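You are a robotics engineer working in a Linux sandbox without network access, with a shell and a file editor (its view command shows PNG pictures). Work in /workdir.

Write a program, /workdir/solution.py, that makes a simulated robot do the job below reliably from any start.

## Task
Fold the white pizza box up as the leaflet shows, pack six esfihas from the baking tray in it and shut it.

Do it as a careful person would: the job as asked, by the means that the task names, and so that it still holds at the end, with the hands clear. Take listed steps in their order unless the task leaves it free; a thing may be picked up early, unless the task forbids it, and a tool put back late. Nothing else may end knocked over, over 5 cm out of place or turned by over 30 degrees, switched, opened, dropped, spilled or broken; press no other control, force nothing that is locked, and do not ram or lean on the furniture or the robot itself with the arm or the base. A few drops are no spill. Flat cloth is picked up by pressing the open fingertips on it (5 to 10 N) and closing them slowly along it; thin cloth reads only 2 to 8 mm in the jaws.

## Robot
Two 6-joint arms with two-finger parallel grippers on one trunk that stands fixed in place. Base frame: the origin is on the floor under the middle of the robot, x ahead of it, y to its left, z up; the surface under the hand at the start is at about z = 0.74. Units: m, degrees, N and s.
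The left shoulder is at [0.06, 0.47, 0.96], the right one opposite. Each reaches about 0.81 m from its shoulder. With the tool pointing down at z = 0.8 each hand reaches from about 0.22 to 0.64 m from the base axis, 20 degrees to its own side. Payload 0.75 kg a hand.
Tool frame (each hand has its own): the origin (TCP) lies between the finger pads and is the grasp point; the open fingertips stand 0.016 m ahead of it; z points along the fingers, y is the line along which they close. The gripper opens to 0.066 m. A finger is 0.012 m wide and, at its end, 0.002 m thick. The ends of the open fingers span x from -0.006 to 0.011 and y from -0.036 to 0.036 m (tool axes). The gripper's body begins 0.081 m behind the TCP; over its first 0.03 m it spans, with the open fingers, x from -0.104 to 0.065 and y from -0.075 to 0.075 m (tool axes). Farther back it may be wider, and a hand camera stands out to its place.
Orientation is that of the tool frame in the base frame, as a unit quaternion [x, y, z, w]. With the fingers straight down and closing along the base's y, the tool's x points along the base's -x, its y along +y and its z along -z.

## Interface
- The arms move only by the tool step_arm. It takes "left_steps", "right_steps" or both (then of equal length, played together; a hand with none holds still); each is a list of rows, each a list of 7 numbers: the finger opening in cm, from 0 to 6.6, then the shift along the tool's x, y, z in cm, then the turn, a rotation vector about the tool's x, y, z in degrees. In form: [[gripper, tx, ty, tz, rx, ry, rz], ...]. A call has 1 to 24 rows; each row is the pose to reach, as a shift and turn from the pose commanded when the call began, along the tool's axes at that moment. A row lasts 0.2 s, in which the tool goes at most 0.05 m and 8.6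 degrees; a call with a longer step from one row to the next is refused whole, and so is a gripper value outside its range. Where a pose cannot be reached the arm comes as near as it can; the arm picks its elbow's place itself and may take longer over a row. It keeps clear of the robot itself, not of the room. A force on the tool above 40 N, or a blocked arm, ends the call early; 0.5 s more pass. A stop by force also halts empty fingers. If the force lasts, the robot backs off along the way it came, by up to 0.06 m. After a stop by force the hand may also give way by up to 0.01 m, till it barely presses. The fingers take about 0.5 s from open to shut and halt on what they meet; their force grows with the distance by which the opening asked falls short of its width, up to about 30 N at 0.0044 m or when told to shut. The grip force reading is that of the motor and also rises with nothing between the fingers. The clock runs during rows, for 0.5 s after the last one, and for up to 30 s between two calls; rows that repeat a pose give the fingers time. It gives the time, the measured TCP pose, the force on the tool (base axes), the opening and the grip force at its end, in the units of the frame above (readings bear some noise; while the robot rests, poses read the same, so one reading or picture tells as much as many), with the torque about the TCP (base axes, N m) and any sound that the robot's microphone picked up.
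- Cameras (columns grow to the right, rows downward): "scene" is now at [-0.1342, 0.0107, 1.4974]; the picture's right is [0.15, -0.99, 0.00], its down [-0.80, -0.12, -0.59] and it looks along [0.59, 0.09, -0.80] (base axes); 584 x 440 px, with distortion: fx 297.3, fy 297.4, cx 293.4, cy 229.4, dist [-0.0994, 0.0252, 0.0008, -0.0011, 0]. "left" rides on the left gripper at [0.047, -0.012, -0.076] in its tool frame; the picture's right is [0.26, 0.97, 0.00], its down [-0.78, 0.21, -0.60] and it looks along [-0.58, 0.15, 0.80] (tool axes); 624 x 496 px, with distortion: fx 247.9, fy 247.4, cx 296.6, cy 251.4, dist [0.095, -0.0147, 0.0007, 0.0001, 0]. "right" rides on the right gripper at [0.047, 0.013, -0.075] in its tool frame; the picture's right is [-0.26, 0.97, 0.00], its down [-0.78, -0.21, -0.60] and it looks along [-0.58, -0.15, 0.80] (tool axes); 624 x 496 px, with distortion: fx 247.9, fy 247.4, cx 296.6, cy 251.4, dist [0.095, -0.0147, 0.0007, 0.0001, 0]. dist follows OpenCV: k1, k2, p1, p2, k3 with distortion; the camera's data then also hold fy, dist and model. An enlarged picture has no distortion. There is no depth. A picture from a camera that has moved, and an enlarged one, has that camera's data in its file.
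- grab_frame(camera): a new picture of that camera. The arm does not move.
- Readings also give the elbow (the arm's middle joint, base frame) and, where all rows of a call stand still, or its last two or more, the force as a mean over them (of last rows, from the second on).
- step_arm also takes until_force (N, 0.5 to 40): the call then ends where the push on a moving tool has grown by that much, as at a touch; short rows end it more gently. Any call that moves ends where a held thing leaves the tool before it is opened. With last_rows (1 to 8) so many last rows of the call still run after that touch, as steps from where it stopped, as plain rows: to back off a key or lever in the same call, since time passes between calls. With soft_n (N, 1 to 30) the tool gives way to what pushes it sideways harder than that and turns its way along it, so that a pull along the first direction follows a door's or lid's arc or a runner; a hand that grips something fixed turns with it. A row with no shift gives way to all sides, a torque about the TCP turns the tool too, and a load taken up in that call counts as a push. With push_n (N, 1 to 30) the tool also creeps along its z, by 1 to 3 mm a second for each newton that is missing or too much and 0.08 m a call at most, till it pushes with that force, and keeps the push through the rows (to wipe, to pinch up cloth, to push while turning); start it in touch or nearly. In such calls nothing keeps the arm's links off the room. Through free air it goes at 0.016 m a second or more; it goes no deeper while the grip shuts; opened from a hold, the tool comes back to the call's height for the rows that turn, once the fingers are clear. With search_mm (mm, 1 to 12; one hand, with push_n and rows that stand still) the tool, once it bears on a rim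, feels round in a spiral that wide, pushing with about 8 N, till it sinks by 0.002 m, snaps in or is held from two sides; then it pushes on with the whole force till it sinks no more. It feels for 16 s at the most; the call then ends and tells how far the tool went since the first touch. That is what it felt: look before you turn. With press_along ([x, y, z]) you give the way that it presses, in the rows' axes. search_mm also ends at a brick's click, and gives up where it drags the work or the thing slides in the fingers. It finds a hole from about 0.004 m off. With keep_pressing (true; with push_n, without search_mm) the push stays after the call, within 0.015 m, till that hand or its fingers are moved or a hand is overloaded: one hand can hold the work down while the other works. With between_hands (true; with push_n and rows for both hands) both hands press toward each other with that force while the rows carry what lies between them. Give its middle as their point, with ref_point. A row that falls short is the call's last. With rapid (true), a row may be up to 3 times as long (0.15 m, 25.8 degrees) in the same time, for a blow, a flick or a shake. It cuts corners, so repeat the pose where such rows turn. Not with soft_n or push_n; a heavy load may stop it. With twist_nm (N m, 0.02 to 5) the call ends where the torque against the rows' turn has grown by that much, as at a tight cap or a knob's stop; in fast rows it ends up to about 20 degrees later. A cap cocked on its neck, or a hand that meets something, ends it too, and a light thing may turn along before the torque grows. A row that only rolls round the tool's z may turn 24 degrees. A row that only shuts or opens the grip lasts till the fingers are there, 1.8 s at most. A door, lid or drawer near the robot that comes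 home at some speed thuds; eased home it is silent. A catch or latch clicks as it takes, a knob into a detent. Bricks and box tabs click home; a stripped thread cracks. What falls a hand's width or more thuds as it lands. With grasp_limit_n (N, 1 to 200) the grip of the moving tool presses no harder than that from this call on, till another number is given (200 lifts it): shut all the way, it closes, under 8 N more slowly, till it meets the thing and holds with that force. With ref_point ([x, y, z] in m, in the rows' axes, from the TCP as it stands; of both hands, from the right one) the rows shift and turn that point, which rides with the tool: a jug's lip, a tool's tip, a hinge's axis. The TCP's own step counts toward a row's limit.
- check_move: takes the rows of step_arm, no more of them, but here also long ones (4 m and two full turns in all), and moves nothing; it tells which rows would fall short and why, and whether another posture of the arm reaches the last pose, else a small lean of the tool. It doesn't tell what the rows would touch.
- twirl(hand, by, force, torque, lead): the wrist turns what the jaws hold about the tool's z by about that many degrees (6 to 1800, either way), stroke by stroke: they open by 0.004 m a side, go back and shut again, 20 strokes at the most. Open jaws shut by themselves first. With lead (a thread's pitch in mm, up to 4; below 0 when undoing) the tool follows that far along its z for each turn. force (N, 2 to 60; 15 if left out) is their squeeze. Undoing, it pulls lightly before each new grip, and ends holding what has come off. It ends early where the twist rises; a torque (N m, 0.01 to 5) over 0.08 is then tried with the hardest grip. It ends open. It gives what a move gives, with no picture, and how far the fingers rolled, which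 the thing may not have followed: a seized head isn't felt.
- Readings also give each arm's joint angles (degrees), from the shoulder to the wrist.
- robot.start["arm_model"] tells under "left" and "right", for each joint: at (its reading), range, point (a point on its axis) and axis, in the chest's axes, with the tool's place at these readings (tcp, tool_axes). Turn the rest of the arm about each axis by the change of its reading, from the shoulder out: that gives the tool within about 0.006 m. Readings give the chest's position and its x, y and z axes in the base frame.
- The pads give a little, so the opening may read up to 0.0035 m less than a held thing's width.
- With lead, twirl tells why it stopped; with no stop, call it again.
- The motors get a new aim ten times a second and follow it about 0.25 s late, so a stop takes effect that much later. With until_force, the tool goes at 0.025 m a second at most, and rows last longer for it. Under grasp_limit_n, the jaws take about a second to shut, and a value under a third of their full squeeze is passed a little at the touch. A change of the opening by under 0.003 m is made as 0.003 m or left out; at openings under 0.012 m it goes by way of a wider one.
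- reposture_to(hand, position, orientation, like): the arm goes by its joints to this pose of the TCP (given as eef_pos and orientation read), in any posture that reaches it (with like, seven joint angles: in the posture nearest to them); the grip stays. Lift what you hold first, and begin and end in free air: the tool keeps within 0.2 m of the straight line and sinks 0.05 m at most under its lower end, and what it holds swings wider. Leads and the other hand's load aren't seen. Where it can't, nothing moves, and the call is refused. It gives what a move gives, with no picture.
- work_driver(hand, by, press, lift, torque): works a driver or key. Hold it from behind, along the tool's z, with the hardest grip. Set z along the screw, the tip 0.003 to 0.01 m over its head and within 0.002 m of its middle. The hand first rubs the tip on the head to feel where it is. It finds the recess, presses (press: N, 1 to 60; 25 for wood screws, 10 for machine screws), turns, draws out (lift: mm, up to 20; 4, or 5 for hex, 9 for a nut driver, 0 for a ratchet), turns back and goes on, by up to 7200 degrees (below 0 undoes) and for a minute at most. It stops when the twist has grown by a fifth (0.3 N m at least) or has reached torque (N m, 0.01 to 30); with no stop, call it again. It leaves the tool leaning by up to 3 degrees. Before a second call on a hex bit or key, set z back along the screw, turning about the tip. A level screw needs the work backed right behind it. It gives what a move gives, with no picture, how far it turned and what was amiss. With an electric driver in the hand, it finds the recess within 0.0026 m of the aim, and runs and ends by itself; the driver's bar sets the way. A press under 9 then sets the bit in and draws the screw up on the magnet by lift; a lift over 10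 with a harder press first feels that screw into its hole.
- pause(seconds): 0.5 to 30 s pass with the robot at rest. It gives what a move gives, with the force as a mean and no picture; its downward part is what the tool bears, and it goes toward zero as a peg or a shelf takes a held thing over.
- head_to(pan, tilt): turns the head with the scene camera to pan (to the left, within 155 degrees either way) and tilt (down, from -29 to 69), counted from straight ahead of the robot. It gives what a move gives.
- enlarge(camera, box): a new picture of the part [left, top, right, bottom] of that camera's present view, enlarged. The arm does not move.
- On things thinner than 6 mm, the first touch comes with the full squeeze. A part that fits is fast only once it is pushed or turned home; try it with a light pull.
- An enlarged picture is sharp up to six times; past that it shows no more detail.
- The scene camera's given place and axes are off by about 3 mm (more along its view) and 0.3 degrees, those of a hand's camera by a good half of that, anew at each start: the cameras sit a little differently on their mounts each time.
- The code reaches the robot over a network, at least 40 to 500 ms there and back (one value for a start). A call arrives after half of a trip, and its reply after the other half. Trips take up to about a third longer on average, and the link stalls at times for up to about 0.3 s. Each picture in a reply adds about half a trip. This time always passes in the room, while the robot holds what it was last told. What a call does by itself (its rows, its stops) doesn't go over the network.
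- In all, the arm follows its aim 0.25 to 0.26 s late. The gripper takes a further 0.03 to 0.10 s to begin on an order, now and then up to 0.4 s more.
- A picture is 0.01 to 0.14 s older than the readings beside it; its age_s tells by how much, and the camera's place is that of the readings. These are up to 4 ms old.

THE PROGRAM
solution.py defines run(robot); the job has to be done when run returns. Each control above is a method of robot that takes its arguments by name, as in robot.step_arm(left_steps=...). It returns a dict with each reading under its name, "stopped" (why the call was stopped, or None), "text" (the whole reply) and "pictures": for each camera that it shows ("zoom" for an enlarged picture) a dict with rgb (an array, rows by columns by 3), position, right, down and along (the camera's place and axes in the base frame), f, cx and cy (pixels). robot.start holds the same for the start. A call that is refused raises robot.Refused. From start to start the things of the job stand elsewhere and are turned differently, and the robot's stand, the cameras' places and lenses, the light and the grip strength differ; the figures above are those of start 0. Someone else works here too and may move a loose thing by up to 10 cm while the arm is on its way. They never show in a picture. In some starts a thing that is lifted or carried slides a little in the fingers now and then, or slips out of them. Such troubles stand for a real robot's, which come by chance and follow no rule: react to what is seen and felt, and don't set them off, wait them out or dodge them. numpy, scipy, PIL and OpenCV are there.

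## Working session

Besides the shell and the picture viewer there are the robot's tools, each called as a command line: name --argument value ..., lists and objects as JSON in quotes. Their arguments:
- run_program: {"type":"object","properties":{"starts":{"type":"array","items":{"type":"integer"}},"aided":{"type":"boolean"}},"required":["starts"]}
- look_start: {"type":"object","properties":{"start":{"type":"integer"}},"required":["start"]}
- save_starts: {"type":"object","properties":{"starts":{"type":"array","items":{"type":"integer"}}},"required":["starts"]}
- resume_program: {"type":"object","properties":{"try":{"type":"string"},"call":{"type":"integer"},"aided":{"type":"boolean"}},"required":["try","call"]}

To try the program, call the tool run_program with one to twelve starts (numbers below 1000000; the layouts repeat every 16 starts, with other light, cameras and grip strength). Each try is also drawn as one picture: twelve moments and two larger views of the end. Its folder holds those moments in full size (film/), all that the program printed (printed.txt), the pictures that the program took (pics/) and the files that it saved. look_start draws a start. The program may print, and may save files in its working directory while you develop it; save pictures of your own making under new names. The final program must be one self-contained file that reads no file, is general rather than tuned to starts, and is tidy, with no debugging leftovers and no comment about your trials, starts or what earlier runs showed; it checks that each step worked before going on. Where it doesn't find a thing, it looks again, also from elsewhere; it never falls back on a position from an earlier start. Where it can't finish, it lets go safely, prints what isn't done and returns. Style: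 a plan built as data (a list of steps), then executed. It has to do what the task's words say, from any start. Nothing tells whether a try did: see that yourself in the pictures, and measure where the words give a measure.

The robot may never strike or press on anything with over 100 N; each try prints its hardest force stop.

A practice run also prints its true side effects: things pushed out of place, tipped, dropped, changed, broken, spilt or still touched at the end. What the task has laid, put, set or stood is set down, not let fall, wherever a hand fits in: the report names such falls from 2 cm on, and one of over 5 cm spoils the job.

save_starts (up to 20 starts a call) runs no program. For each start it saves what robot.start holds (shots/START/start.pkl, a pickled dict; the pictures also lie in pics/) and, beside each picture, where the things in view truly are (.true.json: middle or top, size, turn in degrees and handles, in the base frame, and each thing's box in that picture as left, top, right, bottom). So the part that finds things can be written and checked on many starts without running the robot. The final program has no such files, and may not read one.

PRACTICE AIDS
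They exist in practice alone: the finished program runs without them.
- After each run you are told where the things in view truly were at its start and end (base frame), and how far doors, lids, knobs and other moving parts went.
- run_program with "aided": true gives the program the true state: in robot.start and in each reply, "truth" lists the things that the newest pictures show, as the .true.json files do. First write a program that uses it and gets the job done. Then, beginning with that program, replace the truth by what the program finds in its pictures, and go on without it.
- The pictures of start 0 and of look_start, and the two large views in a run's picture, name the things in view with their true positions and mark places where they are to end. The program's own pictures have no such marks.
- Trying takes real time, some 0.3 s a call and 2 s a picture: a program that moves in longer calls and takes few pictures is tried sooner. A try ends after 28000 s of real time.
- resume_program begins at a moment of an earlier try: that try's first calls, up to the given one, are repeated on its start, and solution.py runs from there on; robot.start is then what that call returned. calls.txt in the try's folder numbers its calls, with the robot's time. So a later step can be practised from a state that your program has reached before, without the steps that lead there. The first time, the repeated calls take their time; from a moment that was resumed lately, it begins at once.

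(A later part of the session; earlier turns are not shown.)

```bash
cd /workdir; ls; wc -l src/*.py; ls -d */ | head -50
```

```text
dev
over
pics
runs
shots
solution.py
src
src_bak_0230
src_bak_0700
start0
state
state2
    82 src/a_base.py
   159 src/b_model.py
   251 src/c_vision.py
     1 src/cfg.py
   344 src/d_arm.py
    73 src/e_room.py
   204 src/f_cell.py
   439 src/g_fold.py
    70 src/h_move.py
   240 src/i_pack.py
    29 src/mock.py
    98 src/p_plan.py
    15 src/t0.py
     5 src/t1.py
     2 src/t2.py
    31 src/t3.py
    43 src/t4.py
    26 src/t5.py
    12 src/t6.py
    30 src/t7.py
    20 src/x_cal.py
    16 src/x_probe.py
   131 src/z_debug.py
  2321 total
dev/
over/
pics/
runs/
shots/
src/
src_bak_0230/
src_bak_0700/
start0/
state/
state2/
```

```bash
cd /workdir/src; cat a_base.py b_model.py c_vision.py
```

```text
"""Fold a flat pizza box, pack six esfihas in it and shut it.

Lengths are in millimetres and angles in degrees, except where they go to or
come from the robot. The box frame has its origin on the table under the middle
of the base, u across the box (away from the robot) and v toward the lid.

Creases spring back by about two fifths, so each is bent well past its place.
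A model of the blank is matched to the camera's pictures before and after every
move, and a step of the plan is repeated until the pictures show it done.
"""
import re
from collections import namedtuple
from contextlib import suppress
from itertools import product

import cv2
import numpy as np
from scipy import ndimage
from scipy.optimize import least_squares
from scipy.spatial import cKDTree
from scipy.spatial.transform import Rotation

TABLE = 740.0
UP = np.array([0.0, 0.0, 1.0])


class Retry(Exception):
    """A move was broken off; look again and go on from what is seen."""


class Misplaced(Exception):
    """The box has to stand at another place for the next move."""


def expect(holds, otherwise):
    if not holds:
        raise Retry(otherwise)


# ---------------------------------------------------------------- geometry

def unit(v):
    v = np.asarray(v, float)
    return v / (np.linalg.norm(v, axis=-1, keepdims=True) + 1e-12)


def cs(angle):
    """Cosine and sine."""
    return np.array([np.cos(np.radians(angle)), np.sin(np.radians(angle))])


def turn(vector):
    """Rotation matrix of a rotation vector."""
    return Rotation.from_rotvec(vector, degrees=True).as_matrix()


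def turn_of(matrix):
    return Rotation.from_matrix(matrix).as_rotvec(degrees=True)


def about(axis, angle):
    """Rotation(s) about the y (1) or z (2) axis."""
    c, s = cs(np.asarray(angle, float))
    i, j = (axis + 1) % 3, (axis + 2) % 3
    R = np.zeros(np.shape(c) + (3, 3))
    R[..., axis, axis] = 1
    R[..., i, i], R[..., i, j], R[..., j, i], R[..., j, j] = c, -s, s, c
    return R


def frame(along, closing):
    """Tool orientation from the way the fingers point and the line they close on."""
    z = unit(along)
    y = unit(closing - z * np.dot(closing, z))
    return np.column_stack([np.cross(y, z), y, z])


def steps(start, end, size):
    """Values from just after start up to end, no more than size apart."""
    return np.linspace(start, end, int(abs(end - start) / size) + 2)[1:]


# ---------------------------------------------------------------- the blank

CARD = 3.0
SIDE_U, WALL_V, EAR_V, WING_U, FLAP_V = 101.5, 106.5, 103.0, 97.5, 350.5
SIDE, FRONT, TOP, INNER, BACK, LID, WING = 41.8, 42.8, 7.3, 38.9, 43.5, 200.5, 34.0

Panel = namedtuple('Panel', 'parent hinge out outlines')


def mirrored(half):
    return half + [(-u, v) for u, v in reversed(half)]


def blank_panels():
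    """The flat blank: each panel's parent, hinge point, outward direction and convex outlines."""
    tab = [(39, -195.5), (40, -198.5), (71, -198.5), (72, -195.5)]
    panels = {
        'base': Panel(None, (0, 0), (0, 1), [mirrored([(SIDE_U, -WALL_V), (SIDE_U, WALL_V)])]),
        'front wall': Panel('base', (0, -WALL_V), (0, -1), [mirrored([(101.3, -149.3), (101.3, -WALL_V)])]),
        'wall top': Panel('front wall', (0, -149.3), (0, -1), [mirrored([(98, -156.6), (98.5, -149.3)])]),
        'inner wall': Panel('wall top', (0, -156.6), (0, -1),
                            [mirrored([(95.5, -195.5), (98, -156.6)]), tab, [(-u, v) for u, v in tab]]),
        'back wall': Panel('base', (0, WALL_V), (0, 1), [mirrored([(100.5, WALL_V), (100.5, 150)])]),
        'lid': Panel('back wall', (0, 150), (0, 1), [mirrored([(WING_U, 150), (WING_U, FLAP_V)])]),
        'flap': Panel('lid', (0, FLAP_V), (0, 1), [mirrored([(92.5, FLAP_V), (80.5, 385)])]),
    }
    for name, s in (('near', -1), ('far', 1)):
        for part, parent, hinge, out, outline in (
                ('side', 'base', (SIDE_U, 0), (1, 0),
                 [(SIDE_U, -EAR_V), (143.3, -EAR_V), (143.3, EAR_V), (SIDE_U, EAR_V)]),
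                ('front ear', name + ' side', (122.5, -EAR_V), (0, -1),
                 [(103.5, -EAR_V), (103.5, -157.7), (131.5, -157.7), (141.5, -137), (141.5, -EAR_V)]),
                ('back ear', name + ' side', (122.5, EAR_V), (0, 1),
                 [(103.5, EAR_V), (141.5, EAR_V), (141.5, 133), (131.5, 152.8), (103.5, 152.8)]),
                ('wing', 'lid', (WING_U, 250), (1, 0),
                 [(WING_U, 155.5), (104, 157.5), (113, 166), (123, 178), (131.5, 192.5), (131.5, 330),
                  (WING_U, 344)])):
            panels[name + ' ' + part] = Panel(parent, (s * hinge[0], hinge[1]), (s * out[0], out[1]),
                                              [[(s * u, v) for u, v in outline]])
    return panels


PANELS = blank_panels()
NAMES = list(PANELS)


def lineage(name):
    return [name] + lineage(PANELS[name].parent) if name else []


# CARRIES[k, i]: the crease of panel k swings panel i.
CARRIES = np.array([[k in lineage(i) for i in NAMES] for k in NAMES])
LONG = 'back wall', 'lid'  # the creases that swing the whole lid
# How far each crease may have moved between two looks without being worked.
GIVE, FIXED = np.where(np.isin(NAMES, LONG), 1.0, 3.0), np.full(len(NAMES), 0.01)


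class Slabs:
    """The panels as convex slabs in the flat blank, with sample points along their edges."""

    def __init__(self):
        planes, white, self.owner, samples = [], [], [], []
        for index, name in enumerate(NAMES):
            creases = [p for n, p in PANELS.items() if p.parent and name in (n, p.parent)]
            for outline in PANELS[name].outlines:
                corners = np.array([(u, v, CARD / 2) for u, v in outline], float)
                faces = [(0, 0, 1, CARD), (0, 0, -1, 0)]
                plain = [True, True]
                for a, b in zip(corners, np.roll(corners, -1, 0)):
                    along = unit(b - a)
                    out = np.cross(along, UP)
                    out *= np.sign(out @ (a - corners.mean(0)))
                    crease = any(abs(np.dot(a[:2] - p.hinge, p.out)) + abs(np.dot(b[:2] - p.hinge, p.out)) < 0.1
                                 for p in creases)
                    faces.append((*out, out @ a + crease))
                    plain.append(crease)
                    length = np.linalg.norm(b - a)
                    count = int(round(length / 6))
                    samples += [(*(a + along * length * (i + 0.5) / count + out * crease + UP * z), *along, index)
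                                for i in range(count) for z in (-CARD / 2, CARD / 2)]
                planes.append(faces + faces[:1] * (9 - len(faces)))
                white.append(plain + plain[:1] * (9 - len(plain)))
                self.owner.append(index)
        self.planes, self.white, samples = np.array(planes, float), np.array(white), np.array(samples)
        self.points, self.tangents, self.panel = samples[:, :3], samples[:, 3:6], samples[:, 6].astype(int)


SLABS = Slabs()


class Box:
    """Where the box stands (x, y, yaw) and how far each crease is bent."""

    def __init__(self, place, angles=None):
        self.place = np.array(place, float)
        self.angles = np.zeros(len(NAMES)) if angles is None else np.array(angles, float)

    def __getitem__(self, name):
        """A crease's angle, or the sum of several."""
        return self.angles[NAMES.index(name)] if isinstance(name, str) else sum(self[part] for part in name)

    def __setitem__(self, name, angle):
        self.angles[NAMES.index(name)] = angle

    def copy(self):
        return Box(self.place, self.angles)

    def bent(self, angles):
        """A copy with these creases at other angles."""
        return Box(self.place, [angles.get(name, angle) for name, angle in zip(NAMES, self.angles)])

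    @property
    def origin(self):
        return np.array([self.place[0], self.place[1], TABLE])

    @property
    def axes(self):
        return about(2, self.place[2])

    def to_world(self, points):
        return self.origin + np.asarray(points, float) @ self.axes.T

    def to_box(self, points):
        return (points - self.origin) @ self.axes

    def frames(self):
        """Each panel's rotation and shift from the flat blank, and its crease's axis and point."""
        R, t, axes, pivots = [self.axes], [self.origin], [UP], [self.origin]
        for name, angle in zip(NAMES[1:], self.angles[1:]):
            panel = PANELS[name]
            k = NAMES.index(panel.parent)
            axis, hinge = np.array([panel.out[1], -panel.out[0], 0.0]), np.array([*panel.hinge, CARD / 2])
            axes.append(R[k] @ axis)
            pivots.append(R[k] @ hinge + t[k])
            R.append(R[k] @ turn(axis * angle))
            t.append(pivots[-1] - R[-1] @ hinge)
        return np.array(R), np.array(t), np.array(axes), np.array(pivots)

    def rim(self, names=NAMES):
        """Points along the edges of these panels."""
        R, t = self.frames()[:2]
        chosen = np.isin(SLABS.panel, [NAMES.index(n) for n in names])
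        panel = SLABS.panel[chosen]
        return np.einsum('nij,nj->ni', R[panel], SLABS.points[chosen]) + t[panel]

    def shows_face(self, eye, rays, frames=None):
        """Which rays from the eye first meet a white face (not a cut edge, not nothing)."""
        R, t = (a[SLABS.owner] for a in (frames or self.frames())[:2])
        normals = np.einsum('sij,spj->spi', R, SLABS.planes[..., :3])
        gap = SLABS.planes[..., 3] + np.einsum('spi,si->sp', normals, t - eye)
        slope = normals.astype(np.float32) @ rays.T.astype(np.float32) + np.float32(1e-9)
        depth = gap.astype(np.float32)[..., None] / slope
        entering = np.where(slope < 0, depth, np.float32(0))
        first = entering.max(1)
        first[(first >= np.where(slope > 0, depth, np.float32(1e9)).min(1)) | (first <= 0)] = np.inf
        slab, ray = first.argmin(0), np.arange(len(rays))
        return np.isfinite(first[slab, ray]) & SLABS.white[slab, entering[slab, :, ray].argmax(1)]


# ---------------------------------------------------------------- seeing

class View:
    """A picture without distortion, its camera's pose, and maps of how bright and how brown it is."""

    def __init__(self, picture):
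        self.f, self.centre = float(picture['f']), np.array([picture['cx'], picture['cy']], float)
        rgb = np.ascontiguousarray(picture['rgb'][..., :3])
        if picture.get('dist') is not None:
            lens = np.array([[self.f, 0, self.centre[0]], [0, picture.get('fy', self.f), self.centre[1]], [0, 0, 1]])
            square = lens.copy()
            square[1, 1] = self.f
            rgb = cv2.undistort(rgb, lens, np.array(picture['dist'], float), None, square)
        self.rgb = cv2.GaussianBlur(rgb.astype(np.float32), (0, 0), 0.6)
        self.stated = self.eye, self.axes = (1000 * np.array(picture['position'], float),
                                             np.column_stack([unit(picture[k]) for k in ('right', 'down', 'along')]))
        self.shift = np.zeros(3)
        # White is the brightest of what lies well below the horizon.
        pixels = np.stack(np.meshgrid(np.arange(0, rgb.shape[1], 3), np.arange(0, rgb.shape[0], 3)), -1)
        below = self.rgb[::3, ::3][unit(self.rays(pixels))[..., 2] < -0.35]
        self.rgb /= below[below[:, 2] >= np.percentile(below[:, 2], 95)].mean(0)
        red, self.light = self.rgb[..., 0], np.ascontiguousarray(self.rgb[..., 2])
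        self.brown = (red - self.light) / (red + self.light + np.float32(0.1))

    def project(self, points):
        p = (points - self.eye) @ self.axes
        return p[..., :2] / np.maximum(p[..., 2:], 1) * self.f + self.centre

    def rays(self, pixels):
        p = (pixels - self.centre) / self.f
        return np.concatenate([p, np.ones_like(p[..., :1])], -1) @ self.axes.T

    def on_level(self, pixels, z):
        rays = self.rays(np.asarray(pixels, float))
        return self.eye + rays * (z - self.eye[2]) / rays[..., 2:]

    def covers(self, pixels, border=3):
        return ((pixels > border) & (pixels < np.array(self.light.shape[::-1]) - 1 - border)).all(-1)

    @staticmethod
    def sample(image, pixels):
        return cv2.remap(image, pixels.astype(np.float32), None, cv2.INTER_LINEAR, borderMode=cv2.BORDER_CONSTANT)


Edges = namedtuple('Edges', 'points panel pixels normals weights')


def expected_edges(view, box, panels=None):
    """The points where a white face should end against the table or a cut edge, with normals off the face."""
    frames = box.frames()
    chosen = slice(None) if panels is None else panels[SLABS.panel]
    panel = SLABS.panel[chosen]
    points = np.einsum('nij,nj->ni', frames[0][panel], SLABS.points[chosen]) + frames[1][panel]
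    pixels = view.project(points)
    along = view.project(points + np.einsum('nij,nj->ni', frames[0][panel], SLABS.tangents[chosen])) - pixels
    scale = view.f / np.linalg.norm(points - view.eye, axis=1)
    keep = view.covers(pixels) & (view.f < scale * 2.2 * ((points - view.eye) @ view.axes[:, 2]))
    points, panel, pixels, along, scale = (a[keep] for a in (points, panel, pixels, along, scale))
    normals = unit(along[:, ::-1] * [1, -1])
    aside = normals * 0.3 * scale[:, None]
    rays = view.rays(np.vstack([pixels - aside, pixels + aside]))
    before, after = box.shows_face(view.eye, rays, frames).reshape(2, -1)
    normals[after] *= -1
    weights = np.minimum(1, np.linalg.norm(along, axis=1) / scale)
    return Edges(*(a[before != after] for a in (points, panel, pixels, normals, weights)))


def edge_evidence(view, edges, reach):
    """Across each edge: offsets in pixels, the step down from white there, and whether the robot hides it."""
    offsets = np.arange(-reach - 2, reach + 2.1, 0.5)
    line = edges.pixels[:, None] + edges.normals[:, None] * offsets[:, None]
    beside = edges.normals[:, None, ::-1] * [1.5, -1.5]
    light, brown = (sum(view.sample(image, line + k * beside) for k in (-1, 0, 1)) / 3
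                    for image in (view.light, view.brown))
    step = (light[:, 2:-6] - light[:, 6:-2]) / (light[:, 1:-7] + 0.05)
    browner = np.maximum(brown[:, 6:-2], brown[:, 8:]) - brown[:, :-8]
    step *= np.clip(browner / 0.08, 0, 1) * np.clip((light[:, 1:-7] - 0.3) / 0.1, 0, 1)
    hidden = ((light < 0.42) & (brown < 0.1)).mean(1) > 0.4
    return offsets[4:-4], step, hidden


def edge_score(view, box, panels=None, reach=1.5):
    """How many of the expected edge points are in the picture, and how many should be."""
    edges = expected_edges(view, box, panels)
    if not len(edges.points):
        return 0.0, 0.0
    _, step, hidden = edge_evidence(view, edges, reach)
    found = np.clip(step.max(1) / 0.2, 0, 1)
    return edges.weights @ found, edges.weights @ np.maximum(found, ~hidden)


Matches = namedtuple('Matches', 'points panel gradients misses weights')


def match_edges(view, box, reach):
    """Edge points with their miss in pixels, and the miss's gradient for a shift of each point."""
    edges = expected_edges(view, box)
    if not len(edges.points):
        raise Retry('the box is out of view')
    offsets, step, _ = edge_evidence(view, edges, reach)
    best = (np.minimum(step, 0.2 + 0.2 * step) * (1 - 0.3 * (offsets / reach) ** 2)).argmax(1)
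    rows = np.arange(len(best))
    low, peak, high = (step[rows, np.clip(best + k, 0, len(offsets) - 1)] for k in (-1, 0, 1))
    misses = -offsets[best] - np.clip(0.25 * (high - low) / np.maximum(2 * peak - low - high, 1e-3), -0.5, 0.5)
    slant = (edges.normals * (edges.pixels - view.centre)).sum(1)
    depth = (edges.points - view.eye) @ view.axes[:, 2]
    gradients = np.c_[edges.normals * view.f, -slant] @ view.axes.T / depth[:, None]
    weights = edges.weights * np.clip((peak - 0.06) / 0.1, 0, 1)
    return Matches(edges.points, edges.panel, gradients, misses, weights)


def swing_columns(matches, axes, pivots):
    """Change of each miss per degree that the points swing about each of these axes."""
    moved = np.cross(axes, matches.points[:, None] - pivots)
    return np.radians(np.einsum('nkj,nj->nk', moved, matches.gradients))


def robust_step(columns, misses, weights, scale, offset, spread):
    """Least-squares change that discounts far misses, under a prior that wants the offset undone."""
    change = np.zeros(columns.shape[1])
    for width in (2 * scale, scale, scale):
        left = misses + columns @ change
        weighted = columns.T * weights / (1 + (left / width) ** 2) ** 2 / (2 * scale) ** 2
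        change = -np.linalg.solve(weighted @ columns + np.diag(spread ** -2.0), weighted @ misses + offset / spread ** 2)
    return change


def search_place(view, box, radius, swing, pitch):
    """Coarse search for the place where the box's outline has card inside it and table outside."""
    edges = expected_edges(view, box)
    scale = view.f / np.linalg.norm(edges.points - view.eye, axis=1, keepdims=True)
    card = np.clip((view.light - 0.35) / 0.15, 0, 1) * (view.brown < 0.14) - (view.brown > 0.2)
    card = cv2.GaussianBlur(card.astype(np.float32), (0, 0), max(1.0, pitch * scale.mean() / 3))
    pixels = np.vstack([edges.pixels + edges.normals * scale * k * pitch for k in (-0.8, 0.8)])
    face = box.shows_face(view.eye, view.rays(pixels))
    points = view.on_level(pixels, np.tile(edges.points[:, 2:], (2, 1)))
    every = max(1, len(points) // 400)
    points, signs = box.to_box(points)[::every], np.where(face, 1 / face.mean(), -1 / (1 - face.mean()))[::every]
    shifts = np.arange(-radius, radius + 1, pitch)
    shifts = np.stack(np.meshgrid(shifts, shifts, [0]), -1).reshape(-1, 3)
    best = (-np.inf, None)
    for yaw in np.arange(-swing, swing + 0.1, pitch / 3):
        moved = Box(box.place + [0, 0, yaw]).to_world(points) + shifts[:, None]
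        scores = view.sample(card, view.project(moved)) @ signs / len(signs)
        scores -= 1e-4 * (np.linalg.norm(shifts, axis=1) + abs(yaw))
        best = max(best, (scores.max(), (*shifts[scores.argmax()][:2], yaw)))
    return Box(box.place + best[1], box.angles)


def refine(views, box, spread, reaches, leeway=(30, 30, 10)):
    """Fit place and angles to the edges, and let each camera shift a little.

    The spread tells how far each angle may be from the given one, the leeway the same for the place.
    """
    fitted, count = box.copy(), len(NAMES) + 2
    spread = np.r_[leeway, spread[1:], np.ones(3 * len(views))]
    for reach in reaches:
        parts = []
        for view, own in zip(views, np.eye(len(views))):
            matches = match_edges(view, fitted, reach)
            swings = swing_columns(matches, *fitted.frames()[2:]) * CARRIES.T[matches.panel]
            parts.append((np.c_[matches.gradients[:, :2], swings, -np.kron(own, matches.gradients)],
                          matches.misses, matches.weights))
        offset = np.concatenate([fitted.place - box.place, (fitted.angles - box.angles)[1:]]
                                + [view.shift for view in views])
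        change = robust_step(*map(np.concatenate, zip(*parts)), 0.25 * reach, offset, spread)
        fitted.place += change[:3]
        fitted.angles[1:] += change[3:count]
        for view, shift in zip(views, change[count:].reshape(-1, 3)):
            view.eye, view.shift = view.eye + shift, view.shift + shift
    return fitted


def align_camera(view, box):
    """Move a view's camera until the box's edges fit, and note how firmly they hold it."""
    eye, axes = view.eye, view.axes
    for reach in (40, 30, 20, 12, 8, 5, 3, 2, 2):
        matches = match_edges(view, box, reach)
        columns = -np.c_[matches.gradients, swing_columns(matches, np.eye(3), view.eye)]
        offset = np.r_[view.eye - eye, turn_of(view.axes @ axes.T)]
        change = robust_step(columns, matches.misses, matches.weights, 0.25 * reach, offset, np.repeat([12.0, 4], 3))
        view.eye, view.axes = view.eye + change[:3], turn(change[3:]) @ view.axes
    scatter = 4 * np.linalg.inv(columns.T * matches.weights @ columns + 1e-3 * np.eye(6))
    view.firmness = np.linalg.inv(np.linalg.cholesky(scatter + np.diag(np.repeat([0.7, 0.15], 3) ** 2)))
    return agreement([view], box) > 0.55


def scan_angle(views, box, name, span):
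    """Set one crease to the angle within this span that explains the most edges."""
    trial, panels, expected = box.copy(), CARRIES[NAMES.index(name)], box[name]
    angles = np.arange(max(-12, expected - span), min(126, expected + span), 0.5 if name in LONG else 1.5)
    scores = []
    for trial[name] in angles:
        found, due = np.sum([edge_score(view, trial, panels) for view in views], 0)
        scores.append(found - 0.3 * due - abs(trial[name] - expected) / 30)
    box[name] = angles[np.convolve(np.pad(scores, 1, 'edge'), [1, 2, 1], 'valid').argmax()]


def agreement(views, box, doubt=10):
    """The share of the expected edges that is seen; with more doubt, few edges count for less."""
    found, due = np.sum([edge_score(view, box, reach=2) for view in views], 0)
    return found / (due + doubt)


def locate(views, box, outcomes):
    """Match the box to pictures, after a move that may have left its creases at any of these angles."""
    trials = []
    guesses = [box.bent(outcome) for outcome in outcomes] + [box]
    loose = {part for outcome in outcomes for name in outcome for part in lineage(name)[:1 if name in LONG else 3]}
    loose = [name for name in NAMES[1:] if name in loose]
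    spread = np.where(np.isin(NAMES, loose), 3 * GIVE, GIVE)
    for radius, swing, pitch in ((25, 6, 5), (130, 30, 10)):
        for guess in guesses:
            trial = refine(views, search_place(views[0], guess, radius, swing, pitch), spread, (8, 5, 3))
            for span in (120, 12) if loose else ():
                for name in loose:
                    scan_angle(views, trial, name, span)
                trial = refine(views, trial, FIXED, (5, 3))
            trial = trial.bent({name: guess[name] for name in NAMES if name not in loose})
            trials.append(refine(views, trial, spread, (5, 3, 2, 2)))
        best = max(trials, key=lambda trial: agreement(views, trial, 80))
        if agreement(views, best) > 0.6:
            break
    if agreement(views, best) > 0.45:
        # A slight change in a crease that was left alone is taken for noise.
        return best.bent({name: box[name] for name in NAMES if name not in loose
                          and abs(best[name] - box[name]) < 0.5 * GIVE[NAMES.index(name)]})


def find_esfihas(view, middle, radius):
    """The middles of the dark fillings in light crusts that lie round this point."""
    span = np.arange(-radius, radius + 1, 1.5)
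    grid = np.stack(np.meshgrid(middle[0] + span, middle[1] + span, [TABLE + 14]), -1)[:, :, 0]
    pixels = view.project(grid)
    rgb, food = view.sample(view.rgb, pixels), view.sample(view.brown, pixels) > 0.15
    offsets = 1.5 * np.mgrid[-24:25, -24:25]
    distance, quarters = np.hypot(*offsets), [(a * offsets[0] >= 0) & (b * offsets[1] >= 0)
                                              for a, b in product((1, -1), repeat=2)]

    def ring(image, inner, outer, part=True):
        kernel = (distance >= inner) & (distance < outer) & part
        return cv2.filter2D(image.astype(np.float32), -1, kernel / kernel.sum(), borderType=cv2.BORDER_CONSTANT)

    yellow = rgb[..., 1] - rgb[..., 2]
    crust, filling = np.min([ring(yellow, 16, 24, part) for part in quarters], 0), ring(yellow, 0, 12)
    likeness = (crust - filling) / (ring(rgb[..., 0], 0, 24) + 0.1) * ring(food, 0, 23) ** 3
    score = likeness + 0.5 * (ring(food, 20, 26) - ring(food, 26, 32)) * (likeness > 0.015)
    peaks = (score == ndimage.maximum_filter(score, 25)) & (score > 0.2) & (likeness > 0.02)
    return list(grid[peaks][np.argsort(-score[peaks])])
```

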